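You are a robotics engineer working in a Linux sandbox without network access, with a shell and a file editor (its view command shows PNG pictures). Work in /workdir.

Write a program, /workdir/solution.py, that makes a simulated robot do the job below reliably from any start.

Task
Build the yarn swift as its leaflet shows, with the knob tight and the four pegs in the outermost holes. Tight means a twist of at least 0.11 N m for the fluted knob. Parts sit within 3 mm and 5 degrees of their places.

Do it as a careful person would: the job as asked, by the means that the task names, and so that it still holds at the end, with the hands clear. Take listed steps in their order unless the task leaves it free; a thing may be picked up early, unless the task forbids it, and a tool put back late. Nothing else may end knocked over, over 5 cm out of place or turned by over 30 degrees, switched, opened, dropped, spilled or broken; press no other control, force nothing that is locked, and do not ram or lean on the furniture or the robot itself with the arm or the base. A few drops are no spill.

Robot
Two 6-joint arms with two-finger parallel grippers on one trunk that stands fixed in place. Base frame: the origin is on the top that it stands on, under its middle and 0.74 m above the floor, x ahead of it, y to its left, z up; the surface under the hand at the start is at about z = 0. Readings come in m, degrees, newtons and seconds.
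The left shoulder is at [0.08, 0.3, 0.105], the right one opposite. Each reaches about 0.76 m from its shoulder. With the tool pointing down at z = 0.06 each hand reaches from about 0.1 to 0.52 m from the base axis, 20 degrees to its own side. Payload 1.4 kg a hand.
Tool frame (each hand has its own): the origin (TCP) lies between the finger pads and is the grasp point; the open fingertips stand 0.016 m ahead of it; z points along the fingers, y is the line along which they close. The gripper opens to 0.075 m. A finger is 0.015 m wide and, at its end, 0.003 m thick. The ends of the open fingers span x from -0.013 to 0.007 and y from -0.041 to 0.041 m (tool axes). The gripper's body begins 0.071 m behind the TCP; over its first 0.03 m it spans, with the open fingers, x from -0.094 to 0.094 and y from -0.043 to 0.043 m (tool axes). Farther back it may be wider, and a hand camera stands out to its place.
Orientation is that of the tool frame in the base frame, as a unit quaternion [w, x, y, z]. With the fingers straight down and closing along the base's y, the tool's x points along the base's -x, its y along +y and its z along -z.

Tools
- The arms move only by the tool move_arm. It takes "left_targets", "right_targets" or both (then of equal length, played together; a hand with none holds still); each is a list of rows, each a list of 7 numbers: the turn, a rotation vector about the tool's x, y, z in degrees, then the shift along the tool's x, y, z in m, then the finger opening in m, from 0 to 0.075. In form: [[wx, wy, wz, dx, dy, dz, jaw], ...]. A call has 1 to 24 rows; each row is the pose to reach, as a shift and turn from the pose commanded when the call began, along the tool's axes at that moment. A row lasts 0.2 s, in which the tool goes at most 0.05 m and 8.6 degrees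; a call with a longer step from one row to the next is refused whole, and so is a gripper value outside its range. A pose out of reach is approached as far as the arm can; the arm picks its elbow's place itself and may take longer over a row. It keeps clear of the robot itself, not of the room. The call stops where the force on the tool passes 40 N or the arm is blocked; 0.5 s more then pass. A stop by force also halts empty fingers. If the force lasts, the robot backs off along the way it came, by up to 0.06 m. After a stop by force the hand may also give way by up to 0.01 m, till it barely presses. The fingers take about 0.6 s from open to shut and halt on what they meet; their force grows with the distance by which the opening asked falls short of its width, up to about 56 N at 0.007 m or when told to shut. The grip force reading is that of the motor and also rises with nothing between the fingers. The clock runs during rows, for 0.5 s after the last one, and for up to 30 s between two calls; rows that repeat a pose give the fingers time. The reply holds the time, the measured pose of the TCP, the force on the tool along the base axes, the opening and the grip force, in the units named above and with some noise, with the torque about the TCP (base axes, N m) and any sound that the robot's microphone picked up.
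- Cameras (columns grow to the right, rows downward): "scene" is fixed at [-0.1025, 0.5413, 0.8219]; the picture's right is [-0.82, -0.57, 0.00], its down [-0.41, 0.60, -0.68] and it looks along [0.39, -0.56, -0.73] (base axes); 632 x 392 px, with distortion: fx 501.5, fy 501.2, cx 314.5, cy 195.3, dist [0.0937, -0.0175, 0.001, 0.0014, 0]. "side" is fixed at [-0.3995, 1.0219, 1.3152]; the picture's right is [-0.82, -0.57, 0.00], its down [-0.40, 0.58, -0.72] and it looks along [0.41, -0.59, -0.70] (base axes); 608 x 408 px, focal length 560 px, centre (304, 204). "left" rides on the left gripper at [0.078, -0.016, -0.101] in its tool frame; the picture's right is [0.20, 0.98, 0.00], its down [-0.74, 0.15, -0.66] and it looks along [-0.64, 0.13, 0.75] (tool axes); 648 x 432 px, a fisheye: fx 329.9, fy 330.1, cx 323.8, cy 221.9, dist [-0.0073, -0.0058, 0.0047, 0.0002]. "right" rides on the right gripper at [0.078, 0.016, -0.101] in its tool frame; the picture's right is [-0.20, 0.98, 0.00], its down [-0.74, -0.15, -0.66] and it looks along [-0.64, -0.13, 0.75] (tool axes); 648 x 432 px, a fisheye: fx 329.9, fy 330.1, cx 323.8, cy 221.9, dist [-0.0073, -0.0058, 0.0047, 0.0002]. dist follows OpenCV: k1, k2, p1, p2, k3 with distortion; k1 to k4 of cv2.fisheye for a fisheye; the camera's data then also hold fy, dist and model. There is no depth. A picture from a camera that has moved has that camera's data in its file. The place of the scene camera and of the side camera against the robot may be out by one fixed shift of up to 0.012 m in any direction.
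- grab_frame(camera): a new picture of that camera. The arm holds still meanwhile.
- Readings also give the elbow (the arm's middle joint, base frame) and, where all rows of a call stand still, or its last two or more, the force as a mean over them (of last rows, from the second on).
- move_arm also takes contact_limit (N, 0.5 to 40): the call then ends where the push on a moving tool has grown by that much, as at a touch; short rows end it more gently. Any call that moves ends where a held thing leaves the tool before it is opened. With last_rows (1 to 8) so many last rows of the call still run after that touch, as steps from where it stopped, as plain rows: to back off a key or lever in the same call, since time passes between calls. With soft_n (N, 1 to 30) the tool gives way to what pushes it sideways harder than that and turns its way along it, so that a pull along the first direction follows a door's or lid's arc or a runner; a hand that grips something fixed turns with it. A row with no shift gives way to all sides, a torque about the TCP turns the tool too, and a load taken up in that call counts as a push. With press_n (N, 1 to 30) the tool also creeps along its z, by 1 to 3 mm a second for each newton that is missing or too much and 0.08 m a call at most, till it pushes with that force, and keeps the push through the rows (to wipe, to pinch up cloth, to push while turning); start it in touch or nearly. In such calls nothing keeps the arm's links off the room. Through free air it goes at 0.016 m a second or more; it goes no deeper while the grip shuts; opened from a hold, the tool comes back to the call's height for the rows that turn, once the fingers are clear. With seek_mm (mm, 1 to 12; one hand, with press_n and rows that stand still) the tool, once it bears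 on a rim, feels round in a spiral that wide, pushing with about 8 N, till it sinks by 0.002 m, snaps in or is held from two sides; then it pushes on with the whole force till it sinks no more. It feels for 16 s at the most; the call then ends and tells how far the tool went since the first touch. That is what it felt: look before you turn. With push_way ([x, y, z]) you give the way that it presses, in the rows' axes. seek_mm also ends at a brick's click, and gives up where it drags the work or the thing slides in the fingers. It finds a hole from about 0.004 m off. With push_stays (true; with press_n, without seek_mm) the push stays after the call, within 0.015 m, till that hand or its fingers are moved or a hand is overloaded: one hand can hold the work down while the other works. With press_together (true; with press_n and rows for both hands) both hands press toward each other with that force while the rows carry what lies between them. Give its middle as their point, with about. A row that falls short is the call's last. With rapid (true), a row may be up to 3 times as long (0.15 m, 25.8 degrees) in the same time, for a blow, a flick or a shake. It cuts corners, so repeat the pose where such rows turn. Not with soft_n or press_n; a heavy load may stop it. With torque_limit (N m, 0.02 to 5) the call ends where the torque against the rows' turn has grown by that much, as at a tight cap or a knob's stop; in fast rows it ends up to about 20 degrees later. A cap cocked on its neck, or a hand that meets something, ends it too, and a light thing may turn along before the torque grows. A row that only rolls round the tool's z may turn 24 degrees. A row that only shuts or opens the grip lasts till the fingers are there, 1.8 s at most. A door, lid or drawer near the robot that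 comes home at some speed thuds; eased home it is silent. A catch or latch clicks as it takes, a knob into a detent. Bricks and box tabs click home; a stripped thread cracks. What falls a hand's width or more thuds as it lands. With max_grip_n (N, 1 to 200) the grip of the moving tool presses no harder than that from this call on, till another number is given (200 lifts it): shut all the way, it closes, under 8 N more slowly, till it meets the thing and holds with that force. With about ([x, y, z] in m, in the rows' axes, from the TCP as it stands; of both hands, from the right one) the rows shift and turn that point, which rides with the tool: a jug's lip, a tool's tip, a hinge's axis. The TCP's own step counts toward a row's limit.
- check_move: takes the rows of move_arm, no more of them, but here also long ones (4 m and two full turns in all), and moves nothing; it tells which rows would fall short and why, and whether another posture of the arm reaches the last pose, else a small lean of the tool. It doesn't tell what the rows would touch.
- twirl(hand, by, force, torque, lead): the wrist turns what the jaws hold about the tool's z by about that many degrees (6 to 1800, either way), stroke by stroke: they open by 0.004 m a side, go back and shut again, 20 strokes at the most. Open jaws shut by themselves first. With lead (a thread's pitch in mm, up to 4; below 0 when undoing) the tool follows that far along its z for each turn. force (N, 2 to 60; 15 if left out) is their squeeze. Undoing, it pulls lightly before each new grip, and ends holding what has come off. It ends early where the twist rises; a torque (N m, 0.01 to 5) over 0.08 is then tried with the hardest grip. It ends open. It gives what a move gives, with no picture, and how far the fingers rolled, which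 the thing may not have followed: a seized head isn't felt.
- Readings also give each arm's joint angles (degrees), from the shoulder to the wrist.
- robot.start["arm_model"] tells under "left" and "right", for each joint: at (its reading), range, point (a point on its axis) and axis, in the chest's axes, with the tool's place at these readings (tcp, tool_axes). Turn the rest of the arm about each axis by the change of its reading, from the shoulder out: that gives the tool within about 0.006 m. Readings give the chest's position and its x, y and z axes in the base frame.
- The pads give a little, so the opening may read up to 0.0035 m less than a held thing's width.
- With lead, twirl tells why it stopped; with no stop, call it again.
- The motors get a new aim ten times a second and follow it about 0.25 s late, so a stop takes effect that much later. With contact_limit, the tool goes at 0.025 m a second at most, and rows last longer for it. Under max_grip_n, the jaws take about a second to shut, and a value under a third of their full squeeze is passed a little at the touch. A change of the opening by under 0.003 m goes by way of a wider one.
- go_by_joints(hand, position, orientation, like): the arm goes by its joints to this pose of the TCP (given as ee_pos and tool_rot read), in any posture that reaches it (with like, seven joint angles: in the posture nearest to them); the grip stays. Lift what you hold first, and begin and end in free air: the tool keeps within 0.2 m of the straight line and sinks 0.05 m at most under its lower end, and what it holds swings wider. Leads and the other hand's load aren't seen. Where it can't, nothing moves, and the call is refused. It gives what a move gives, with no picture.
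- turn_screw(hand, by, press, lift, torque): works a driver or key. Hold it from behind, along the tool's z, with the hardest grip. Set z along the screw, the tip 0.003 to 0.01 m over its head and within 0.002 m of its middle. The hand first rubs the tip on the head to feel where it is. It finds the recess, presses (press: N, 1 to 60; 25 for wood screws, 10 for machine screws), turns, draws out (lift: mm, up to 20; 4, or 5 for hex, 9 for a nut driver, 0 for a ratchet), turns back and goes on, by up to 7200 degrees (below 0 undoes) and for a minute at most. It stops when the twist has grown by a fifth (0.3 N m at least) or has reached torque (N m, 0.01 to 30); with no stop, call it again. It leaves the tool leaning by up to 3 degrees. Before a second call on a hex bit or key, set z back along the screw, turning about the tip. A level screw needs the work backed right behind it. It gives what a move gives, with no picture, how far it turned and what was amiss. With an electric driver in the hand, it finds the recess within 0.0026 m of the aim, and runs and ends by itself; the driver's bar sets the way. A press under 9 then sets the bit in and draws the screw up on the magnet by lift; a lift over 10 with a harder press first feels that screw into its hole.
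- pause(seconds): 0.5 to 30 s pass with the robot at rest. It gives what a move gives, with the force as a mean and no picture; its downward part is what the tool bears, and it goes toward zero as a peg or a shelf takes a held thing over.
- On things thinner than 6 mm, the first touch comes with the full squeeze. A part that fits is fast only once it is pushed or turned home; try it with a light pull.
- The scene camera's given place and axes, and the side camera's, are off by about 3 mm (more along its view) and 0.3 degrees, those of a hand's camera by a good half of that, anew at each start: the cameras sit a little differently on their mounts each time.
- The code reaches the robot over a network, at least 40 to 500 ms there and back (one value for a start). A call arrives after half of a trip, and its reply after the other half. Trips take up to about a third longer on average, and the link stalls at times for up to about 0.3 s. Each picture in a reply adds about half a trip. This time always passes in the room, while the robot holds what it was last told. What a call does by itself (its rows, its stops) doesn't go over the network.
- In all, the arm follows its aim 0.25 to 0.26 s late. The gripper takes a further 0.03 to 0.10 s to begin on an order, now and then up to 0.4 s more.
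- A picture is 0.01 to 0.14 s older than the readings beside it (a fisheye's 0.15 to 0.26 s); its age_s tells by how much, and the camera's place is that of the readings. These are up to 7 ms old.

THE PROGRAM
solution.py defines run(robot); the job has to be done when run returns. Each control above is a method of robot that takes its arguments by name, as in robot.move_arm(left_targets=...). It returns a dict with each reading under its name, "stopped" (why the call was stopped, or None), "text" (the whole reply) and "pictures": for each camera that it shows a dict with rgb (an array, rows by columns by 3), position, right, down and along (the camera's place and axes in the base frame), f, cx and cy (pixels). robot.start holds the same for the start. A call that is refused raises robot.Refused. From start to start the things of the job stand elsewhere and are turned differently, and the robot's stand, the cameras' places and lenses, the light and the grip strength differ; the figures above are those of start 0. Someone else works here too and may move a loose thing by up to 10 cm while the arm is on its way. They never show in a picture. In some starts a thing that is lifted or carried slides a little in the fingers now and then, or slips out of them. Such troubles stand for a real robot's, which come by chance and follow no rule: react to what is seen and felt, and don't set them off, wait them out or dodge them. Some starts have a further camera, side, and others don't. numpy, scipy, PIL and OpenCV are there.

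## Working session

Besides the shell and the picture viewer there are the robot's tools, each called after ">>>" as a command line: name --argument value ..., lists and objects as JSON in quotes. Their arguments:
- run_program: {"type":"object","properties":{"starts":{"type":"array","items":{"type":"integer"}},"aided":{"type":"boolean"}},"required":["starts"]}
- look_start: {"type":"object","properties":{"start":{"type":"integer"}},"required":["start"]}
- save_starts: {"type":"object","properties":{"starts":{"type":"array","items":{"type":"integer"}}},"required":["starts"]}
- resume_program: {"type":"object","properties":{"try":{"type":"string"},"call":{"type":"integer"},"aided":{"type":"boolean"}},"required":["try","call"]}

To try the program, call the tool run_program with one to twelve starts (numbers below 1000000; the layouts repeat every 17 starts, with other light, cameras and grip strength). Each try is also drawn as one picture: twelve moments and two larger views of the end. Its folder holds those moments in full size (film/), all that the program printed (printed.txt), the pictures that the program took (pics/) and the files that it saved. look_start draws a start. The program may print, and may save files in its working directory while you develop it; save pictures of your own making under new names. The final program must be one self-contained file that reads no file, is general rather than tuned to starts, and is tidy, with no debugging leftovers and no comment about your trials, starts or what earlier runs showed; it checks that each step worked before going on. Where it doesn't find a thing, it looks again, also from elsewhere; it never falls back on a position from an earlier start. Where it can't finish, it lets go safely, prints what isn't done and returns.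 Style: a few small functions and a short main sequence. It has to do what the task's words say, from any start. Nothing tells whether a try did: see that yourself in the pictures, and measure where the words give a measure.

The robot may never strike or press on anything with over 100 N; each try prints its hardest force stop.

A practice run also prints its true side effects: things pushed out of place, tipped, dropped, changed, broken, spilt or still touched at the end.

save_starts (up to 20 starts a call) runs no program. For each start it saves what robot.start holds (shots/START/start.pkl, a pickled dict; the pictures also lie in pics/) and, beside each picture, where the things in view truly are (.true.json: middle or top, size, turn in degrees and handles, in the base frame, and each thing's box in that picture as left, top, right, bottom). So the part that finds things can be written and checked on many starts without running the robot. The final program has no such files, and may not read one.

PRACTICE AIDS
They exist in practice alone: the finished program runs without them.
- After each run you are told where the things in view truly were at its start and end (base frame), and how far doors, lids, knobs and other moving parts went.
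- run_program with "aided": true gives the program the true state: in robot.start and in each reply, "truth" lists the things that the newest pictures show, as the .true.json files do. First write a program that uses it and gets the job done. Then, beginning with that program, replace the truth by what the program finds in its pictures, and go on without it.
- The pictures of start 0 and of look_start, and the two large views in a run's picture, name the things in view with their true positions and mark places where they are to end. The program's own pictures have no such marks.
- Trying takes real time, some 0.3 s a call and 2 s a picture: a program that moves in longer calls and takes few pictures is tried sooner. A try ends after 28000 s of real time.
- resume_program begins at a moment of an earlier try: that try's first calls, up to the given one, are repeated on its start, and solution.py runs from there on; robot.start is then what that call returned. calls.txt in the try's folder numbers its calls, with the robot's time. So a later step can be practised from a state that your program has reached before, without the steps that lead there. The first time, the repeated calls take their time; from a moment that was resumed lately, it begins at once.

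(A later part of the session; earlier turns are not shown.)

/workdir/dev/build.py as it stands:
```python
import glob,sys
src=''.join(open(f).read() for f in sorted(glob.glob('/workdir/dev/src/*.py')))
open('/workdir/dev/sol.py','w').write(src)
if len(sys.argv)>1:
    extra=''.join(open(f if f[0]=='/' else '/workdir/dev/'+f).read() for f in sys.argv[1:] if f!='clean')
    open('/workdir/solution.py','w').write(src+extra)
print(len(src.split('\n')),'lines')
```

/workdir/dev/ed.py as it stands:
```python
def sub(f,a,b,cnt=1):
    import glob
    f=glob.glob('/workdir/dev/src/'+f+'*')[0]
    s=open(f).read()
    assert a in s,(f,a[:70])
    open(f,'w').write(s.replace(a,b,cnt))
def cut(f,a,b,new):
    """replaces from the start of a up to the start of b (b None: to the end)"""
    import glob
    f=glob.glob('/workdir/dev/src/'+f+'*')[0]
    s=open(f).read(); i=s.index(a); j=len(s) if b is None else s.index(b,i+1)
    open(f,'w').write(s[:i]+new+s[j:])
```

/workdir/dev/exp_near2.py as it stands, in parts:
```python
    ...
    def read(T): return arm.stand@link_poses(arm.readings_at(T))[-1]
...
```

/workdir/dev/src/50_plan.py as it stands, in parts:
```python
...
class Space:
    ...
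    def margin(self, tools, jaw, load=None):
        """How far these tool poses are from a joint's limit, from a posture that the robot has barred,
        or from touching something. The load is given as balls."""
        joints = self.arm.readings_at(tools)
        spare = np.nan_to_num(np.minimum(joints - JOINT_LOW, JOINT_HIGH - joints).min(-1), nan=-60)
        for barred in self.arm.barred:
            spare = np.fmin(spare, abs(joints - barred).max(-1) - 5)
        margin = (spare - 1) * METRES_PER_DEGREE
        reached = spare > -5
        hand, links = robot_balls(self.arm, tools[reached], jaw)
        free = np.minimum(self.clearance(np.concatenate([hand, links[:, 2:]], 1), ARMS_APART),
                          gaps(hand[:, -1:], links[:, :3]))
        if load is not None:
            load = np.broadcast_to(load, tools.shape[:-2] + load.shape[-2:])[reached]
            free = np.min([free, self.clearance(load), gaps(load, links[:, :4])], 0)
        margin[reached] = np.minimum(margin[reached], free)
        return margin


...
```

```bash
cd /workdir/dev; cat hook.py | head -150; cat t_dry.py
```

```text
# ================================================================ development hook
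import pickle as _pickle, time as _time, traceback as _tb, inspect as _inspect
_KIND={'swift foot':'foot','thick spacer':'spacer','nylon washer':'washer','lower swift arm':'lower arm','upper swift arm':'upper arm','swift peg':'peg','fluted knob':'knob','peg block':'block'}
_MID={'foot':0.045,'spacer':0.011,'washer':0.004,'lower arm':0.01,'upper arm':0.01,'peg':0.0627,'knob':0.013,'block':0.012}
class _Limit(BaseException): pass
class _Rec:
    def __init__(s,robot):
        s.robot,s.start,s.Refused,s.log,s.n,s.last,s.truth=robot,robot.start,robot.Refused,[],0,robot.start,None
        s.f=open('trace.txt','w'); s.t0=_time.time()
    def _do(s,name,kw):
        if s.n>850 or _time.time()-s.t0>3600: raise _Limit('call limit')
        r=getattr(s.robot,name)(**kw); s.n+=1
        s.log.append((name,kw,{k:({c:{a:b for a,b in p.items() if a!='rgb'} for c,p in v.items()} if k=='pictures' else v) for k,v in r.items()}))
        if name=='move_arm': s.last=r
        else: s.truth=r.get('truth')
        return r
    def move_arm(s,**kw): return s._do('move_arm',kw)
    def grab_frame(s,**kw): return s._do('grab_frame',kw)
    def say(s,*a): print('%3d %5.0f'%(s.n,s.last.get('time_s',0)),*a,file=s.f,flush=True)
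_v=lambda x,k=1000,f='%.1f':'['+' '.join(f%(k*a) for a in np.ravel(x))+']'
def _where(): return '>'.join([f.function for f in _inspect.stack(0)[2:9] if f.function in('survey','search','pick','drag','align','slide_down','plug_in','check_seat','recover','turn_knob','park','travel','settle','set_jaw','rise')][::-1])
_send,_look,_run,_pick,_put,_find,_recover=Hand.send,Hand.look,run,pick,put,World.find,recover
def _send2(h,joints,**o):
    r=_send(h,joints,**o); R=h.robot; n=h.arm.name; L=R.last
    extra=[l for l in L['text'].split('\n') if any(w in l for w in ('leant','sound','heard','reach','thud','click','crack'))]
    R.say(n[0],_where(),len(joints),'tcp',_v(origin(h.pose)),'lag',_v(joints[-1]-h.arm.joints,1),'miss',_v(origin(link_poses(h.arm.joints)[-1])-origin(link_poses(joints[-1]-h.bias)[-1])),'w %.1f'%(1000*h.width),*(['tq',_v(L[n+'_wrist_torque'],1,'%.2f')] if 'knob' in _where() else []),r or '',*extra)
    return r
def _errors(h,parts):
    out=[]
    for p in parts:
        c=apply(p.pose,[[0,0,_MID[p.kind]]])[0]; T=[t for t in h.robot.truth or [] if _KIND.get(t['name'])==p.kind]
        if T:
            t=min(T,key=lambda t:norm(c-t['centre'])); out.append('%s err %s tilt %.1f/%s'%(p.kind,_v(c-t['centre']),np.degrees(np.arccos(min(1,p.pose[2,2]))),t.get('tilt'))+(' yaw %.1f'%(wrap(2*(heading_of(p.pose)-t['yaw']))/2) if 'arm' in p.kind else ''))
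    return out
def _look2(h,**k):
    W=h.world; W.debug=None; _look(h,**k); T=h.traces
    sh=' '.join('%s%s%d/%d'%(p.kind[:3],'*' if p is h.load else '',100*share(of_part(T,p)),support(of_part(T,p))[1]) for p in W.parts if of_part(T,p))
    P=[p for p in dict.fromkeys(_FOCUS) if p.rides_on(W.table) and p is not W.table]
    ex=[]
    if h.load:
        ex=[W.debug or '','inhand',_v(origin(h.load.offset))]
        if _SEAT: ex+=['off',_v(origin(h.load.pose)-origin(_SEAT[0].pose))]
    h.robot.say('  LOOK',_where(),sh,*ex,*_errors(h,P))
_FOCUS=[];_SEAT=[];_TRIES=[]
def _pick2(hand,part,grip):
    _FOCUS[:]=[part]; _SEAT[:]=[]
    hand.robot.say('=== PICK',part.kind,hand.arm.name,_v(origin(part.pose)),'posture',_v(posture_of(hand.arm,part.pose@grip),1,'%.2f')); return _pick(hand,part,grip)
def _put2(hand,part,seat):
    _FOCUS[:]=[part,seat.parent]; _SEAT[:]=[seat]
    hand.robot.say('=== PUT',part.kind,hand.arm.name,_v(origin(seat.pose)),'posture',_v(posture_of(hand.arm,seat.pose@inv(part.offset)),1,'%.2f')); return _put(hand,part,seat)
_drag=drag
def drag(world,hands,part,end):
    _FOCUS[:]=[part]; _SEAT[:]=[]; _R.say('=== DRAG',part.kind,_v(origin(part.pose)),'by',_v(to_twist(inv(part.pose)@end)*[1000,1000,1000,1,1,1],1)); return _drag(world,hands,part,end)
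_choose_site=choose_site
def choose_site(W):
    _U[:]=[]; s=_choose_site(W); _R.say('  SITE %.2f/%d'%(min(_U or [0]),len(_U)),_v(origin(s)-origin(W.foot.pose))); return s
_U=[]; _site_unease=site_unease
def site_unease(W,site):
    _U.append(_site_unease(W,site)); return _U[-1]
_try_place,_second_guess=World.try_place,World.second_guess
def _try_place2(W,*a):
    _U.append(_try_place(W,*a)); return _U[-1]
def _second_guess2(W,part,*a):
    before=part.offset; _second_guess(W,part,*a); t=to_twist(inv(before)@part.offset)
    if norm(t)>1e-6: W.debug='GUESS '+_v(t*[1000,1000,1000,1,1,1],1,'%.0f')
World.try_place,World.second_guess=_try_place2,_second_guess2
_turn_knob=turn_knob
def turn_knob(hand,*a):
    world=hand.world; _FOCUS[:]=[world.knob,world.foot,world.lower]; r=_turn_knob(hand,*a); _R.say('  TWIST %.2f knob z %.1f'%(r,1000*origin(world.knob.offset)[2])); return r
def _find2(W,part,views):
    _U[:]=[]; r=_find(W,part,views); _R.say('  FIND',part.kind,r,len(views),_v(_U,1,'%.2f'),_v(origin(part.pose))); return r
Hand.send,Hand.look,pick,put,World.find=_send2,_look2,_pick2,_put2,_find2
def print(*a,**k):
    import builtins
    if 'file' in k: return builtins.print(*a,**k)
    _R.say('!!!',*a)
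    if a[0].startswith(('Stopped','The hands')): _R.say(_tb.format_exc()[-1500:])
    if a[0].startswith(('Trying','Beginning')): _TRIES.append('%d:%s'%(_R.n,a[0].split('because the ')[-1][:40]))
    else: builtins.print(_R.n,*a)
def run(robot):
    global _R
    _R=_Rec(robot); t0=_time.time()
    try: _run(_R)
    except BaseException: print(_tb.format_exc()[-300:])
    st={k:({c:dict(p) for c,p in v.items()} if k=='pictures' else v) for k,v in robot.start.items()}
    _pickle.dump((st,_R.log),open('log.pkl','wb'))
    print('retries %d'%len(_TRIES),*_TRIES[:3],'calls',_R.n,'sim %.0f'%_R.last.get('time_s',0),'real %.0f'%(_time.time()-t0))
"""kinematic dry run: no pictures, perfect execution. usage: t_dry.py "layouts" [seed: the foot or a part gets moved]"""
import sys; sys.path.insert(0,'/workdir/dev')
from off import *
import sol, inspect
class Mock:
    class Refused(Exception): pass
    def __init__(s,W): s.W=W; s.cmd={}; s.calls=0; s.rows=0; s.start=None; s.width=0.03
    def move_arm(s,left_targets=None,right_targets=None,**kw):
        n='left' if left_targets else 'right'; rows=left_targets or right_targets; assert len(rows)<=24
        P=[np.eye(4)]+[from_twist(np.roll(r[:6],3)) for r in rows]
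        for a,b in zip(P,P[1:]):
            t=to_twist(inv(a)@b); assert norm(t[:3])<=0.05 and norm(t[3:])<=8.6,t
        T=s.cmd[n]=s.cmd[n]@P[-1]; s.calls+=1; s.rows+=len(rows); q=Rotation.from_matrix(T[:3,:3]).as_quat()
        return {n+'_ee_pos':origin(T),n+'_tool_rot':[q[3],*q[:3]],n+'_gripper_width':rows[-1][6] or s.width,'stopped':None}
ORIG={k:getattr(sol,k) for k in ('plan_path','grasp','drag','choose_site','put','watch','turn_knob')}
def shove(W,part,rng):
    for _ in range(300):
        d=rng.uniform(0.03,0.1); a=rng.uniform(0,6.28); pose=shift(d*np.cos(a),d*np.sin(a))@laid_flat(part.pose)@turn(Z,rng.uniform(-30,30))
        reach=min(norm(origin(pose)[:2]-origin(x.stand)[:2]) for x in W.arms)
        if room_for(W,part,pose[None])[0]>0.005 and 0.13<reach<0.5: part.offset=pose; return '%s shoved %d'%(part.kind,1000*d)
def dry(W,seed=None):
    W.setbacks=0
    R=Mock(W); hands={}
    for a in W.arms:
        a.park=np.array([0,0.17,0.2,0,30,0]); a.note(a.stand@link_poses(a.readings_at(tool_at(a,HOME)))[-1]); R.cmd[a.name]=a.latest; hands[a]=Hand(R,W,a)
    sol.Hand.look=lambda self:None; l,r=hands.values(); l.partner,r.partner=r,l
    log=[]; rng=np.random.default_rng(seed); event=[None if seed is None else rng.choice(['spacer','lower arm','upper arm','upper arm','washer','knob','peg'])]
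    def pp(space,start,goal,jaw,load=None):
        t=time.time(); r=ORIG['plan_path'](space,start,goal,jaw,load)
        if r is None: log.append('NOPATH(%.0fs)'%(time.time()-t))
        elif r[1]<0.02 and not any(f.function=='has_path' for f in inspect.stack(0)): log.append('%s%d'%('L' if load is not None else 'e',1000*r[1]))
        return r
    def gr(hand,part,grip,h): R.width=h.width-0.0005; log.append(hand.arm.name[0].upper()+':'+part.kind[:3]); return ORIG['grasp'](hand,part,grip,h)
    def dr(W,hands,part,end):
        t=to_twist(inv(part.pose)@end); log.append('DRAG[%d %d %d m%d]'%(1000*t[0],1000*t[1],t[5],1000*plan_drag(W,part,end)[0])); return ORIG['drag'](W,hands,part,end)
    def cs(W):
        t=time.time(); s=ORIG['choose_site'](W); log.append('|%s'%('' if stands_at(W,s) else ' mv%d'%(1000*norm(origin(s-W.foot.pose))))); return s
    def put(hand,part,seat):
        if part.kind==event[0] and seat.parent.rides_on(W.foot):
            event[0]=None; hand.travel(tool_above(part,seat,seat.hover)); raise Trouble(shove(W,W.foot,rng))
        return ORIG['put'](hand,part,seat)
    def tk(hand,grip,h):
        W.knob.offset=shift(z=KNOB_SEATED); log.append('stroke%d'%(h[0]-h[-1])); return 1
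    sol.plan_path,sol.grasp,sol.drag,sol.choose_site,sol.put,sol.turn_knob=pp,gr,dr,cs,put,tk
    sol.print=lambda t:log.append('<'+t.split('because ')[-1]+'>'); t0=time.time(); ok=True
    try:
        for name in list(STEPS)[1:]: attempt(W,hands,STEPS[name])
    except Trouble as e: log.append('FAILED '+str(e)); ok=False
    let_go(W,hands)
    return ok,' '.join(log)+' calls %d t %.0f'%(R.calls,time.time()-t0)
if __name__=='__main__':
    for s in eval(sys.argv[1]):
        print(s,dry(pickle.load(open(f'/tmp/w{s}.pkl','rb')),100*int(sys.argv[2])+s if len(sys.argv)>2 else None)[1],flush=True)
```

```bash
cd /workdir/dev; python - <<'E'
from ed import *
sub('50','''            spare = np.fmin(spare, abs(joints - barred).max(-1) - 5)
''','''            spare = np.fmin(spare, np.maximum(abs(joints - barred).max(-1) - 5, 1))
''')
E
export OMP_NUM_THREADS=1 OPENBLAS_NUM_THREADS=1; python build.py; python lint.py; cp sol.py versions/v11.py; python build.py hook.py; python -c "
import ast;ast.parse(open('/workdir/solution.py').read())"; diff versions/v10.py versions/v11.py
```

```text
2012 lines
unused top run
2012 lines
341c341
<         self.park = np.array([0, 0.17, 0.2, 0, 30, 0])
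---
>         self.park, self.barred = np.array([0, 0.17, 0.2, 0, 30, 0]), []
953,954c953,954
<         """How far these tool poses are from a joint's limit or from touching something.
<         The load is given as balls."""
---
>         """How far these tool poses are from a joint's limit, from a posture that the robot has barred,
>         or from touching something. The load is given as balls."""
956a957,958
>         for barred in self.arm.barred:
>             spare = np.fmin(spare, np.maximum(abs(joints - barred).max(-1) - 5, 1))
1452a1455,1456
>         if stopped and "would meet the robot's body" in reply["text"]:
>             self.arm.barred.append(self.arm.joints)
1539c1543,1544
<         """Takes in a new picture. The part in the hand may have slid; a peg is light and does so only on the way."""
---
>         """Takes in a new picture. The part in the hand may have slid; a peg is light and does so only on the way.
>         A slide of a peg or of the glossy spacer takes stronger proof."""
1547c1552
<                                    0.3 if part.kind == "peg" else 0.15)
---
>                                    {"peg": 0.3, "spacer": 0.5}.get(part.kind, 0.15))
```

>>> run_program --starts '[209,216,141,158,175,131,148,165,136,137,138,139]' --aided true

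```text
start 209: the program ran to its end; ended at 974 s after 551 calls; force stops 0; side effects: none; picture: runs/045_start209/film.png
truly, at the start (base frame, m): swift foot middle [0.261, -0.03, 0.045], turned -18.0 degrees; thick spacer middle [0.415, -0.093, 0.011], turned 52.0 degrees; nylon washer middle [0.483, -0.123, 0.004], turned 105.0 degrees; lower swift arm middle [0.139, 0.237, 0.01], turned 45.0 degrees; upper swift arm middle [0.488, -0.244, 0.01], turned 51.0 degrees; swift peg middle [0.138, 0.065, 0.072], turned -36.0 degrees; swift peg middle [0.165, 0.101, 0.072], turned -36.0 degrees; swift peg middle [0.192, 0.137, 0.072], turned -36.0 degrees; swift peg middle [0.218, 0.173, 0.072], turned -36.0 degrees; fluted knob middle [0.365, -0.225, 0.013], turned 35.0 degrees; leaflet middle [0.492, 0.157, 0.133], turned -38.0 degrees; peg block middle [0.178, 0.119, 0.012], turned -36.0 degrees; tulip bloom middle [0.0, 0.354, 0.02], turned -45.0 degrees; tulip bloom middle [-0.018, 0.442, 0.02], turned -45.0 degrees; tulip bloom middle [-0.071, 0.283, 0.02], turned -45.0 degrees; tulip bloom middle [-0.088, 0.371, 0.02], turned -45.0 degrees
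truly, at the end (base frame, m): swift foot middle [0.271, -0.066, 0.045], turned -15.0 degrees; thick spacer middle [0.271, -0.066, 0.037], turned 69.0 degrees; nylon washer middle [0.272, -0.066, 0.072], turned 80.0 degrees; lower swift arm middle [0.271, -0.066, 0.058], turned 3.0 degrees; upper swift arm middle [0.271, -0.067, 0.058], turned 92.0 degrees; swift peg middle [0.471, -0.058, 0.116], turned -71.0 degrees; swift peg middle [0.263, 0.133, 0.116], turned 39.0 degrees; swift peg middle [0.28, -0.266, 0.116], turned -57.0 degrees; swift peg middle [0.071, -0.075, 0.116], turned -103.0 degrees; fluted knob middle [0.271, -0.066, 0.09], turned 105.0 degrees; tulip bloom middle [-0.018, 0.442, 0.02], turned -45.0 degrees; tulip bloom middle [0.0, 0.354, 0.02], turned -45.0 degrees; tulip bloom middle [-0.088, 0.371, 0.02], turned -45.0 degrees; leaflet middle [-0.05, 0.727, 0.133], turned -45.0 degrees; tulip bloom middle [-0.071, 0.283, 0.02], turned -45.0 degrees; peg block middle [0.177, 0.119, 0.012], turned -36.0 degrees
549 The yarn swift is built.
551 retries 2 95:left arm was stopped (left hand out of r 443:peg does not find its hole. calls 551 sim 974 real 1686

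start 216: the program ran to its end; ended at 840 s after 438 calls; force stops 0; side effects: none; picture: runs/045_start216/film.png
truly, at the start (base frame, m): swift foot middle [0.36, 0.008, 0.045], turned -95.0 degrees; thick spacer middle [0.157, -0.224, 0.011], turned -46.0 degrees; nylon washer middle [0.434, -0.135, 0.004], turned 9.0 degrees; lower swift arm middle [0.405, 0.302, 0.01], turned -20.0 degrees; upper swift arm middle [0.35, -0.375, 0.01], turned 58.0 degrees; swift peg middle [0.319, 0.155, 0.072], turned -95.0 degrees; swift peg middle [0.364, 0.151, 0.072], turned -95.0 degrees; swift peg middle [0.409, 0.147, 0.072], turned -95.0 degrees; swift peg middle [0.454, 0.143, 0.072], turned -95.0 degrees; fluted knob middle [0.139, -0.079, 0.013], turned -32.0 degrees; tulip bloom middle [0.4, 0.45, 0.02], turned -90.0 degrees; peg block middle [0.386, 0.149, 0.012], turned -95.0 degrees; tulip bloom middle [0.3, 0.45, 0.02], turned -90.0 degrees; tulip bloom middle [0.35, 0.525, 0.02], turned -90.0 degrees; tulip bloom middle [0.45, 0.525, 0.02], turned -90.0 degrees; tulip bloom middle [0.25, 0.525, 0.02], turned -90.0 degrees
truly, at the end (base frame, m): swift foot middle [0.238, 0.052, 0.045], turned -111.0 degrees; thick spacer middle [0.237, 0.052, 0.037], turned -124.0 degrees; nylon washer middle [0.237, 0.052, 0.072], turned 12.0 degrees; lower swift arm middle [0.238, 0.052, 0.058], turned -15.0 degrees; upper swift arm middle [0.238, 0.052, 0.058], turned 75.0 degrees; swift peg middle [0.044, 0.103, 0.116], turned -134.0 degrees; swift peg middle [0.184, -0.141, 0.116], turned -120.0 degrees; swift peg middle [0.431, 0.0, 0.116], turned -121.0 degrees; swift peg middle [0.291, 0.245, 0.116], turned -90.0 degrees; fluted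 knob middle [0.238, 0.052, 0.09], turned -76.0 degrees; tulip bloom middle [0.25, 0.525, 0.02], turned -90.0 degrees; tulip bloom middle [0.3, 0.45, 0.02], turned -90.0 degrees; tulip bloom middle [0.35, 0.525, 0.02], turned -90.0 degrees; tulip bloom middle [0.4, 0.45, 0.02], turned -90.0 degrees; soil pad middle [0.245, 0.75, 0.026], turned -90.0 degrees; tulip bloom middle [0.45, 0.525, 0.02], turned -90.0 degrees
437 The yarn swift is built.
438 retries 0 calls 438 sim 840 real 1519

start 141: the program ran to its end; ended at 958 s after 515 calls; force stops 0; side effects: none; picture: runs/045_start141/film.png
truly, at the start (base frame, m): swift foot middle [0.261, -0.03, 0.045], turned -18.0 degrees; thick spacer middle [0.415, -0.093, 0.011], turned 52.0 degrees; nylon washer middle [0.483, -0.123, 0.004], turned 105.0 degrees; lower swift arm middle [0.139, 0.237, 0.01], turned 45.0 degrees; upper swift arm middle [0.488, -0.244, 0.01], turned 51.0 degrees; swift peg middle [0.138, 0.065, 0.072], turned -36.0 degrees; swift peg middle [0.165, 0.101, 0.072], turned -36.0 degrees; swift peg middle [0.192, 0.137, 0.072], turned -36.0 degrees; swift peg middle [0.218, 0.173, 0.072], turned -36.0 degrees; fluted knob middle [0.365, -0.225, 0.013], turned 35.0 degrees; leaflet middle [0.492, 0.157, 0.133], turned -38.0 degrees; peg block middle [0.178, 0.119, 0.012], turned -36.0 degrees; tulip bloom middle [0.0, 0.354, 0.02], turned -45.0 degrees; tulip bloom middle [-0.018, 0.442, 0.02], turned -45.0 degrees; tulip bloom middle [-0.071, 0.283, 0.02], turned -45.0 degrees; tulip bloom middle [-0.088, 0.371, 0.02], turned -45.0 degrees
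truly, at the end (base frame, m): swift foot middle [0.258, -0.063, 0.045], turned -17.0 degrees; thick spacer middle [0.258, -0.063, 0.037], turned 52.0 degrees; nylon washer middle [0.258, -0.063, 0.072], turned 79.0 degrees; lower swift arm middle [0.259, -0.063, 0.058], turned -3.0 degrees; upper swift arm middle [0.258, -0.063, 0.058], turned 87.0 degrees; swift peg middle [0.459, -0.072, 0.116], turned -48.0 degrees; swift peg middle [0.268, 0.137, 0.116], turned 8.0 degrees; swift peg middle [0.249, -0.262, 0.116], turned -78.0 degrees; swift peg middle [0.059, -0.054, 0.116], turned -107.0 degrees; fluted knob middle [0.258, -0.063, 0.09], turned 30.0 degrees; tulip bloom middle [-0.018, 0.442, 0.02], turned -45.0 degrees; tulip bloom middle [0.0, 0.354, 0.02], turned -45.0 degrees; tulip bloom middle [-0.088, 0.371, 0.02], turned -45.0 degrees; tulip bloom middle [-0.071, 0.283, 0.02], turned -45.0 degrees; leaflet middle [-0.05, 0.727, 0.133], turned -45.0 degrees; peg block middle [0.178, 0.118, 0.012], turned -36.0 degrees
513 The yarn swift is built.
515 retries 1 101:left arm was stopped (left hand out of r calls 515 sim 958 real 1756

start 158: the program ran to its end; ended at 800 s after 438 calls; force stops 0; side effects: none; picture: runs/045_start158/film.png
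truly, at the start (base frame, m): swift foot middle [0.261, -0.03, 0.045], turned -18.0 degrees; thick spacer middle [0.415, -0.093, 0.011], turned 52.0 degrees; nylon washer middle [0.483, -0.123, 0.004], turned 105.0 degrees; lower swift arm middle [0.139, 0.237, 0.01], turned 45.0 degrees; upper swift arm middle [0.488, -0.244, 0.01], turned 51.0 degrees; swift peg middle [0.138, 0.065, 0.072], turned -36.0 degrees; swift peg middle [0.165, 0.101, 0.072], turned -36.0 degrees; swift peg middle [0.192, 0.137, 0.072], turned -36.0 degrees; swift peg middle [0.218, 0.173, 0.072], turned -36.0 degrees; fluted knob middle [0.365, -0.225, 0.013], turned 35.0 degrees; leaflet middle [0.492, 0.157, 0.133], turned -38.0 degrees; peg block middle [0.178, 0.119, 0.012], turned -36.0 degrees; tulip bloom middle [0.0, 0.354, 0.02], turned -45.0 degrees; tulip bloom middle [-0.018, 0.442, 0.02], turned -45.0 degrees; tulip bloom middle [-0.071, 0.283, 0.02], turned -45.0 degrees; tulip bloom middle [-0.088, 0.371, 0.02], turned -45.0 degrees
truly, at the end (base frame, m): swift foot middle [0.271, -0.064, 0.045], turned -15.0 degrees; thick spacer middle [0.27, -0.063, 0.037], turned 54.0 degrees; nylon washer middle [0.271, -0.063, 0.072], turned 81.0 degrees; lower swift arm middle [0.271, -0.064, 0.058], turned 2.0 degrees; upper swift arm middle [0.271, -0.064, 0.058], turned 93.0 degrees; swift peg middle [0.26, 0.136, 0.116], turned -13.0 degrees; swift peg middle [0.471, -0.055, 0.116], turned -13.0 degrees; swift peg middle [0.283, -0.263, 0.116], turned -12.0 degrees; swift peg middle [0.071, -0.072, 0.116], turned 137.0 degrees; fluted knob middle [0.271, -0.064, 0.09], turned 17.0 degrees; tulip bloom middle [-0.018, 0.442, 0.02], turned -45.0 degrees; tulip bloom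 middle [0.0, 0.354, 0.02], turned -45.0 degrees; tulip bloom middle [-0.088, 0.371, 0.02], turned -45.0 degrees; tulip bloom middle [-0.071, 0.283, 0.02], turned -45.0 degrees; leaflet middle [-0.05, 0.727, 0.133], turned -45.0 degrees; peg block middle [0.178, 0.119, 0.012], turned -36.0 degrees
436 The yarn swift is built.
438 retries 1 96:left arm was stopped (left hand out of r calls 438 sim 800 real 1437

start 175: the program ran to its end; ended at 886 s after 461 calls; force stops 0; side effects: none; picture: runs/045_start175/film.png
truly, at the start (base frame, m): swift foot middle [0.261, -0.03, 0.045], turned -18.0 degrees; thick spacer middle [0.415, -0.093, 0.011], turned 52.0 degrees; nylon washer middle [0.483, -0.123, 0.004], turned 105.0 degrees; lower swift arm middle [0.139, 0.237, 0.01], turned 45.0 degrees; upper swift arm middle [0.488, -0.244, 0.01], turned 51.0 degrees; swift peg middle [0.138, 0.065, 0.072], turned -36.0 degrees; swift peg middle [0.165, 0.101, 0.072], turned -36.0 degrees; swift peg middle [0.192, 0.137, 0.072], turned -36.0 degrees; swift peg middle [0.218, 0.173, 0.072], turned -36.0 degrees; fluted knob middle [0.365, -0.225, 0.013], turned 35.0 degrees; leaflet middle [0.492, 0.157, 0.133], turned -38.0 degrees; peg block middle [0.178, 0.119, 0.012], turned -36.0 degrees; tulip bloom middle [0.0, 0.354, 0.02], turned -45.0 degrees; tulip bloom middle [-0.018, 0.442, 0.02], turned -45.0 degrees; tulip bloom middle [-0.071, 0.283, 0.02], turned -45.0 degrees; tulip bloom middle [-0.088, 0.371, 0.02], turned -45.0 degrees
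truly, at the end (base frame, m): swift foot middle [0.272, -0.062, 0.045], turned -15.0 degrees; thick spacer middle [0.272, -0.062, 0.037], turned 51.0 degrees; nylon washer middle [0.272, -0.061, 0.072], turned 86.0 degrees; lower swift arm middle [0.272, -0.061, 0.058], turned -2.0 degrees; upper swift arm middle [0.272, -0.061, 0.058], turned 89.0 degrees; swift peg middle [0.277, 0.139, 0.116], turned -17.0 degrees; swift peg middle [0.471, -0.067, 0.116], turned -75.0 degrees; swift peg middle [0.267, -0.261, 0.116], turned -46.0 degrees; swift peg middle [0.072, -0.056, 0.116], turned -107.0 degrees; fluted knob middle [0.272, -0.062, 0.09], turned 107.0 degrees; tulip bloom middle [-0.018, 0.442, 0.02], turned -45.0 degrees; tulip bloom middle [0.0, 0.354, 0.02], turned -45.0 degrees; tulip bloom middle [-0.088, 0.371, 0.02], turned -45.0 degrees; tulip bloom middle [-0.071, 0.283, 0.02], turned -45.0 degrees; leaflet middle [-0.05, 0.727, 0.133], turned -45.0 degrees; peg block middle [0.178, 0.12, 0.012], turned -37.0 degrees
459 The yarn swift is built.
461 retries 0 calls 461 sim 886 real 1585

start 131: the program ran to its end; ended at 897 s after 492 calls; force stops 0; side effects: none; picture: runs/045_start131/film.png
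truly, at the start (base frame, m): swift foot middle [0.36, 0.008, 0.045], turned -95.0 degrees; thick spacer middle [0.157, -0.224, 0.011], turned -46.0 degrees; nylon washer middle [0.434, -0.135, 0.004], turned 9.0 degrees; lower swift arm middle [0.405, 0.302, 0.01], turned -20.0 degrees; upper swift arm middle [0.35, -0.375, 0.01], turned 58.0 degrees; swift peg middle [0.319, 0.155, 0.072], turned -95.0 degrees; swift peg middle [0.364, 0.151, 0.072], turned -95.0 degrees; swift peg middle [0.409, 0.147, 0.072], turned -95.0 degrees; swift peg middle [0.454, 0.143, 0.072], turned -95.0 degrees; fluted knob middle [0.139, -0.079, 0.013], turned -32.0 degrees; tulip bloom middle [0.4, 0.45, 0.02], turned -90.0 degrees; peg block middle [0.386, 0.149, 0.012], turned -95.0 degrees; tulip bloom middle [0.3, 0.45, 0.02], turned -90.0 degrees; tulip bloom middle [0.35, 0.525, 0.02], turned -90.0 degrees; tulip bloom middle [0.45, 0.525, 0.02], turned -90.0 degrees; tulip bloom middle [0.25, 0.525, 0.02], turned -90.0 degrees
truly, at the end (base frame, m): swift foot middle [0.285, 0.03, 0.045], turned -163.0 degrees; thick spacer middle [0.285, 0.03, 0.037], turned -174.0 degrees; nylon washer middle [0.285, 0.031, 0.072], turned -4.0 degrees; lower swift arm middle [0.285, 0.03, 0.058], turned -77.0 degrees; upper swift arm middle [0.285, 0.031, 0.058], turned 13.0 degrees; swift peg middle [0.331, -0.164, 0.116], turned -107.0 degrees; swift peg middle [0.09, -0.015, 0.116], turned -167.0 degrees; swift peg middle [0.48, 0.076, 0.116], turned -91.0 degrees; swift peg middle [0.239, 0.225, 0.116], turned -92.0 degrees; fluted knob middle [0.285, 0.03, 0.09], turned -50.0 degrees; tulip bloom middle [0.25, 0.525, 0.02], turned -90.0 degrees; tulip bloom middle [0.3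, 0.45, 0.02], turned -90.0 degrees; tulip bloom middle [0.35, 0.525, 0.02], turned -90.0 degrees; tulip bloom middle [0.4, 0.45, 0.02], turned -90.0 degrees; soil pad middle [0.245, 0.75, 0.026], turned -90.0 degrees; tulip bloom middle [0.45, 0.525, 0.02], turned -90.0 degrees
491 The yarn swift is built.
492 retries 0 calls 492 sim 897 real 1669

start 148: the program ran to its end; ended at 800 s after 442 calls; force stops 0; side effects: none; picture: runs/045_start148/film.png
truly, at the start (base frame, m): swift foot middle [0.36, 0.008, 0.045], turned -95.0 degrees; thick spacer middle [0.157, -0.224, 0.011], turned -46.0 degrees; nylon washer middle [0.434, -0.135, 0.004], turned 9.0 degrees; lower swift arm middle [0.405, 0.302, 0.01], turned -20.0 degrees; upper swift arm middle [0.35, -0.375, 0.01], turned 58.0 degrees; swift peg middle [0.319, 0.155, 0.072], turned -95.0 degrees; swift peg middle [0.364, 0.151, 0.072], turned -95.0 degrees; swift peg middle [0.409, 0.147, 0.072], turned -95.0 degrees; swift peg middle [0.454, 0.143, 0.072], turned -95.0 degrees; fluted knob middle [0.139, -0.079, 0.013], turned -32.0 degrees; tulip bloom middle [0.4, 0.45, 0.02], turned -90.0 degrees; peg block middle [0.386, 0.149, 0.012], turned -95.0 degrees; tulip bloom middle [0.3, 0.45, 0.02], turned -90.0 degrees; tulip bloom middle [0.35, 0.525, 0.02], turned -90.0 degrees; tulip bloom middle [0.45, 0.525, 0.02], turned -90.0 degrees; tulip bloom middle [0.25, 0.525, 0.02], turned -90.0 degrees
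truly, at the end (base frame, m): swift foot middle [0.284, 0.023, 0.045], turned -93.0 degrees; thick spacer middle [0.284, 0.023, 0.037], turned -104.0 degrees; nylon washer middle [0.284, 0.023, 0.072], turned 10.0 degrees; lower swift arm middle [0.285, 0.023, 0.058], turned 16.0 degrees; upper swift arm middle [0.284, 0.023, 0.058], turned 106.0 degrees; swift peg middle [0.339, -0.17, 0.116], turned -104.0 degrees; swift peg middle [0.23, 0.215, 0.116], turned -120.0 degrees; swift peg middle [0.092, -0.031, 0.116], turned 150.0 degrees; swift peg middle [0.477, 0.076, 0.116], turned -89.0 degrees; fluted knob middle [0.284, 0.023, 0.09], turned -32.0 degrees; tulip bloom middle [0.25, 0.525, 0.02], turned -90.0 degrees; tulip bloom middle [0.3, 0.45, 0.02], turned -90.0 degrees; tulip bloom middle [0.35, 0.525, 0.02], turned -90.0 degrees; tulip bloom middle [0.4, 0.45, 0.02], turned -90.0 degrees; soil pad middle [0.245, 0.75, 0.026], turned -90.0 degrees; tulip bloom middle [0.45, 0.525, 0.02], turned -90.0 degrees
441 The yarn swift is built.
442 retries 0 calls 442 sim 800 real 1470

start 165: the program ran to its end; ended at 974 s after 507 calls; force stops 0; side effects: none; picture: runs/045_start165/film.png
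truly, at the start (base frame, m): swift foot middle [0.36, 0.008, 0.045], turned -95.0 degrees; thick spacer middle [0.157, -0.224, 0.011], turned -46.0 degrees; nylon washer middle [0.434, -0.135, 0.004], turned 9.0 degrees; lower swift arm middle [0.405, 0.302, 0.01], turned -20.0 degrees; upper swift arm middle [0.35, -0.375, 0.01], turned 58.0 degrees; swift peg middle [0.319, 0.155, 0.072], turned -95.0 degrees; swift peg middle [0.364, 0.151, 0.072], turned -95.0 degrees; swift peg middle [0.409, 0.147, 0.072], turned -95.0 degrees; swift peg middle [0.454, 0.143, 0.072], turned -95.0 degrees; fluted knob middle [0.139, -0.079, 0.013], turned -32.0 degrees; tulip bloom middle [0.4, 0.45, 0.02], turned -90.0 degrees; peg block middle [0.386, 0.149, 0.012], turned -95.0 degrees; tulip bloom middle [0.3, 0.45, 0.02], turned -90.0 degrees; tulip bloom middle [0.35, 0.525, 0.02], turned -90.0 degrees; tulip bloom middle [0.45, 0.525, 0.02], turned -90.0 degrees; tulip bloom middle [0.25, 0.525, 0.02], turned -90.0 degrees
truly, at the end (base frame, m): swift foot middle [0.284, 0.023, 0.045], turned -98.0 degrees; thick spacer middle [0.284, 0.023, 0.037], turned -110.0 degrees; nylon washer middle [0.284, 0.023, 0.072], turned -3.0 degrees; lower swift arm middle [0.284, 0.023, 0.058], turned -75.0 degrees; upper swift arm middle [0.284, 0.023, 0.058], turned 16.0 degrees; swift peg middle [0.336, -0.17, 0.116], turned -103.0 degrees; swift peg middle [0.233, 0.216, 0.116], turned -90.0 degrees; swift peg middle [0.476, 0.076, 0.116], turned -90.0 degrees; swift peg middle [0.091, -0.03, 0.116], turned -173.0 degrees; fluted knob middle [0.284, 0.023, 0.09], turned -45.0 degrees; tulip bloom middle [0.25, 0.525, 0.02], turned -90.0 degrees; tulip bloom middle [0.3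, 0.45, 0.02], turned -90.0 degrees; tulip bloom middle [0.35, 0.525, 0.02], turned -90.0 degrees; tulip bloom middle [0.4, 0.45, 0.02], turned -90.0 degrees; soil pad middle [0.245, 0.75, 0.026], turned -90.0 degrees; tulip bloom middle [0.45, 0.525, 0.02], turned -90.0 degrees
506 The yarn swift is built.
507 retries 0 calls 507 sim 974 real 1734

start 136: the program ran to its end; ended at 854 s after 425 calls; force stops 0; side effects: none; picture: runs/045_start136/film.png
truly, at the start (base frame, m): swift foot middle [0.279, -0.151, 0.045], turned 93.0 degrees; thick spacer middle [0.135, -0.175, 0.011], turned -39.0 degrees; nylon washer middle [0.151, -0.067, 0.004], turned 127.0 degrees; lower swift arm middle [0.444, 0.27, 0.01], turned 180.0 degrees; upper swift arm middle [0.389, -0.4, 0.01], turned -168.0 degrees; swift peg middle [0.124, 0.064, 0.072], turned -92.0 degrees; swift peg middle [0.169, 0.063, 0.072], turned -92.0 degrees; swift peg middle [0.214, 0.062, 0.072], turned -92.0 degrees; swift peg middle [0.259, 0.06, 0.072], turned -92.0 degrees; fluted knob middle [0.437, -0.215, 0.013], turned -81.0 degrees; tulip bloom middle [0.35, 0.4, 0.02], turned -90.0 degrees; tulip bloom middle [0.4, 0.475, 0.02], turned -90.0 degrees; tulip bloom middle [0.25, 0.4, 0.02], turned -90.0 degrees; tulip bloom middle [0.3, 0.475, 0.02], turned -90.0 degrees; tulip bloom middle [0.2, 0.475, 0.02], turned -90.0 degrees; leaflet middle [0.601, -0.067, 0.133], turned -90.0 degrees
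truly, at the end (base frame, m): swift foot middle [0.279, -0.15, 0.045], turned 92.0 degrees; thick spacer middle [0.278, -0.15, 0.037], turned -46.0 degrees; nylon washer middle [0.279, -0.15, 0.072], turned 122.0 degrees; lower swift arm middle [0.279, -0.15, 0.058], turned 82.0 degrees; upper swift arm middle [0.279, -0.15, 0.058], turned 172.0 degrees; swift peg middle [0.307, 0.048, 0.116], turned -98.0 degrees; swift peg middle [0.25, -0.348, 0.116], turned -127.0 degrees; swift peg middle [0.477, -0.178, 0.116], turned -82.0 degrees; swift peg middle [0.08, -0.123, 0.116], turned -56.0 degrees; fluted knob middle [0.279, -0.15, 0.09], turned -93.0 degrees; tulip bloom middle [0.2, 0.475, 0.02], turned -90.0 degrees; tulip bloom middle [0.25, 0.4, 0.02], turned -90.0 degrees; tulip bloom middle [0.35, 0.4, 0.02], turned -90.0 degrees; soil pad middle [0.195, 0.7, 0.026], turned -90.0 degrees; tulip bloom middle [0.4, 0.475, 0.02], turned -90.0 degrees; clay planter middle [0.32, 0.7, 0.023], turned -90.0 degrees
424 The yarn swift is built.
425 retries 2 153:knob is not where it was. 155:Beginning the step anew, because no hand calls 425 sim 854 real 1459

start 137: the program ran to its end; ended at 792 s after 467 calls; force stops 0; side effects: none; picture: runs/045_start137/film.png
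truly, at the start (base frame, m): swift foot middle [0.409, -0.296, 0.045], turned -7.0 degrees; thick spacer middle [0.169, -0.431, 0.011], turned 58.0 degrees; nylon washer middle [0.29, -0.471, 0.004], turned -108.0 degrees; lower swift arm middle [0.308, -0.024, 0.01], turned 2.0 degrees; upper swift arm middle [0.227, -0.532, 0.01], turned 179.0 degrees; swift peg middle [0.182, -0.151, 0.072], turned -89.0 degrees; swift peg middle [0.227, -0.15, 0.072], turned -89.0 degrees; swift peg middle [0.272, -0.15, 0.072], turned -89.0 degrees; swift peg middle [0.317, -0.149, 0.072], turned -89.0 degrees; fluted knob middle [0.279, -0.343, 0.013], turned 45.0 degrees; tulip bloom middle [0.35, 0.225, 0.02], turned -90.0 degrees; tulip bloom middle [0.45, 0.225, 0.02], turned -90.0 degrees; tulip bloom middle [0.4, 0.15, 0.02], turned -90.0 degrees; clay planter middle [0.37, 0.45, 0.023], turned -90.0 degrees; tulip bloom middle [0.25, 0.225, 0.02], turned -90.0 degrees; tulip bloom middle [0.3, 0.15, 0.02], turned -90.0 degrees
truly, at the end (base frame, m): swift foot middle [0.371, -0.372, 0.045], turned -5.0 degrees; thick spacer middle [0.372, -0.372, 0.037], turned 140.0 degrees; nylon washer middle [0.372, -0.372, 0.072], turned -71.0 degrees; lower swift arm middle [0.372, -0.372, 0.058], turned -53.0 degrees; upper swift arm middle [0.372, -0.372, 0.058], turned -143.0 degrees; swift peg middle [0.531, -0.25, 0.116], turned -97.0 degrees; swift peg middle [0.492, -0.531, 0.116], turned -82.0 degrees; swift peg middle [0.213, -0.493, 0.116], turned -157.0 degrees; swift peg middle [0.252, -0.212, 0.116], turned -82.0 degrees; fluted knob middle [0.371, -0.372, 0.09], turned 20.0 degrees; soil pad middle [0.245, 0.45, 0.026], turned -90.0 degrees; crochet toadstool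 middle [0.235, 0.675, 0.04], turned -90.0 degrees; tulip stem middle [0.276, 0.673, 0.074], turned -90.0 degrees; tulip stem middle [0.321, 0.674, 0.074], turned -90.0 degrees; clay planter middle [0.37, 0.45, 0.023], turned -90.0 degrees; tulip stem middle [0.359, 0.676, 0.074], turned -90.0 degrees
466 The yarn swift is built.
467 retries 1 80:knob is not where it was. calls 467 sim 792 real 1390

start 138: the program ran to its end; ended at 978 s after 449 calls; force stops 0; side effects: none; picture: runs/045_start138/film.png
truly, at the start (base frame, m): swift foot middle [0.408, -0.046, 0.045], turned -117.0 degrees; thick spacer middle [0.399, -0.2, 0.011], turned -107.0 degrees; nylon washer middle [0.325, -0.215, 0.004], turned 68.0 degrees; lower swift arm middle [0.364, 0.295, 0.01], turned -3.0 degrees; upper swift arm middle [0.375, -0.319, 0.01], turned 173.0 degrees; swift peg middle [0.247, 0.167, 0.072], turned -104.0 degrees; swift peg middle [0.291, 0.156, 0.072], turned -104.0 degrees; swift peg middle [0.334, 0.145, 0.072], turned -104.0 degrees; swift peg middle [0.378, 0.134, 0.072], turned -104.0 degrees; fluted knob middle [0.26, 0.022, 0.013], turned 84.0 degrees; tulip bloom middle [0.4, 0.45, 0.02], turned -90.0 degrees; peg block middle [0.313, 0.151, 0.012], turned -104.0 degrees; tulip bloom middle [0.3, 0.45, 0.02], turned -90.0 degrees; tulip bloom middle [0.35, 0.525, 0.02], turned -90.0 degrees; tulip bloom middle [0.45, 0.525, 0.02], turned -90.0 degrees; tulip bloom middle [0.25, 0.525, 0.02], turned -90.0 degrees
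truly, at the end (base frame, m): swift foot middle [0.3, -0.093, 0.045], turned -119.0 degrees; thick spacer middle [0.3, -0.093, 0.037], turned -108.0 degrees; nylon washer middle [0.3, -0.094, 0.072], turned 105.0 degrees; lower swift arm middle [0.3, -0.094, 0.058], turned -33.0 degrees; upper swift arm middle [0.3, -0.094, 0.058], turned -123.0 degrees; swift peg middle [0.466, -0.203, 0.116], turned -139.0 degrees; swift peg middle [0.192, -0.262, 0.116], turned -168.0 degrees; swift peg middle [0.133, 0.016, 0.116], turned -109.0 degrees; swift peg middle [0.408, 0.075, 0.116], turned -109.0 degrees; fluted knob middle [0.3, -0.093, 0.09], turned 120.0 degrees; tulip bloom middle [0.25, 0.525, 0.02], turned -90.0 degrees; tulip bloom middle [0.3, 0.45, 0.02], turned -90.0 degrees; tulip bloom middle [0.35, 0.525, 0.02], turned -90.0 degrees; tulip bloom middle [0.4, 0.45, 0.02], turned -90.0 degrees; soil pad middle [0.245, 0.75, 0.026], turned -90.0 degrees; tulip bloom middle [0.45, 0.525, 0.02], turned -90.0 degrees
448 The yarn swift is built.
449 retries 0 calls 449 sim 978 real 1641

start 139: the program ran to its end; ended at 936 s after 486 calls; force stops 0; side effects: none; picture: runs/045_start139/film.png
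truly, at the start (base frame, m): swift foot middle [0.346, 0.014, 0.045], turned 105.0 degrees; thick spacer middle [0.164, -0.011, 0.011], turned 8.0 degrees; nylon washer middle [0.156, 0.152, 0.004], turned -91.0 degrees; lower swift arm middle [0.5, 0.386, 0.01], turned -167.0 degrees; upper swift arm middle [0.356, -0.223, 0.01], turned -2.0 degrees; swift peg middle [0.235, 0.161, 0.072], turned -76.0 degrees; swift peg middle [0.279, 0.172, 0.072], turned -76.0 degrees; swift peg middle [0.323, 0.183, 0.072], turned -76.0 degrees; swift peg middle [0.366, 0.193, 0.072], turned -76.0 degrees; fluted knob middle [0.497, 0.27, 0.013], turned -127.0 degrees; peg block middle [0.301, 0.177, 0.012], turned -76.0 degrees; tulip bloom middle [0.4, 0.55, 0.02], turned -90.0 degrees; tulip bloom middle [0.3, 0.55, 0.02], turned -90.0 degrees; leaflet middle [0.644, 0.08, 0.133], turned -90.0 degrees; tulip bloom middle [0.35, 0.625, 0.02], turned -90.0 degrees; tulip bloom middle [0.45, 0.625, 0.02], turned -90.0 degrees
truly, at the end (base frame, m): swift foot middle [0.317, -0.018, 0.045], turned 110.0 degrees; thick spacer middle [0.316, -0.018, 0.037], turned 13.0 degrees; nylon washer middle [0.317, -0.018, 0.072], turned -23.0 degrees; lower swift arm middle [0.317, -0.018, 0.058], turned 155.0 degrees; upper swift arm middle [0.317, -0.018, 0.058], turned 65.0 degrees; swift peg middle [0.498, -0.102, 0.116], turned -70.0 degrees; swift peg middle [0.231, -0.199, 0.116], turned -85.0 degrees; swift peg middle [0.135, 0.066, 0.116], turned -133.0 degrees; swift peg middle [0.403, 0.162, 0.116], turned -68.0 degrees; fluted knob middle [0.317, -0.018, 0.09], turned -133.0 degrees; tulip bloom middle [0.3, 0.55, 0.02], turned -90.0 degrees; tulip bloom middle [0.25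, 0.625, 0.02], turned -90.0 degrees; tulip bloom middle [0.35, 0.625, 0.02], turned -90.0 degrees; tulip bloom middle [0.4, 0.55, 0.02], turned -90.0 degrees; tulip bloom middle [0.45, 0.625, 0.02], turned -90.0 degrees; peg block middle [0.3, 0.176, 0.012], turned -75.0 degrees
485 The yarn swift is built.
486 retries 0 calls 486 sim 936 real 1719
```

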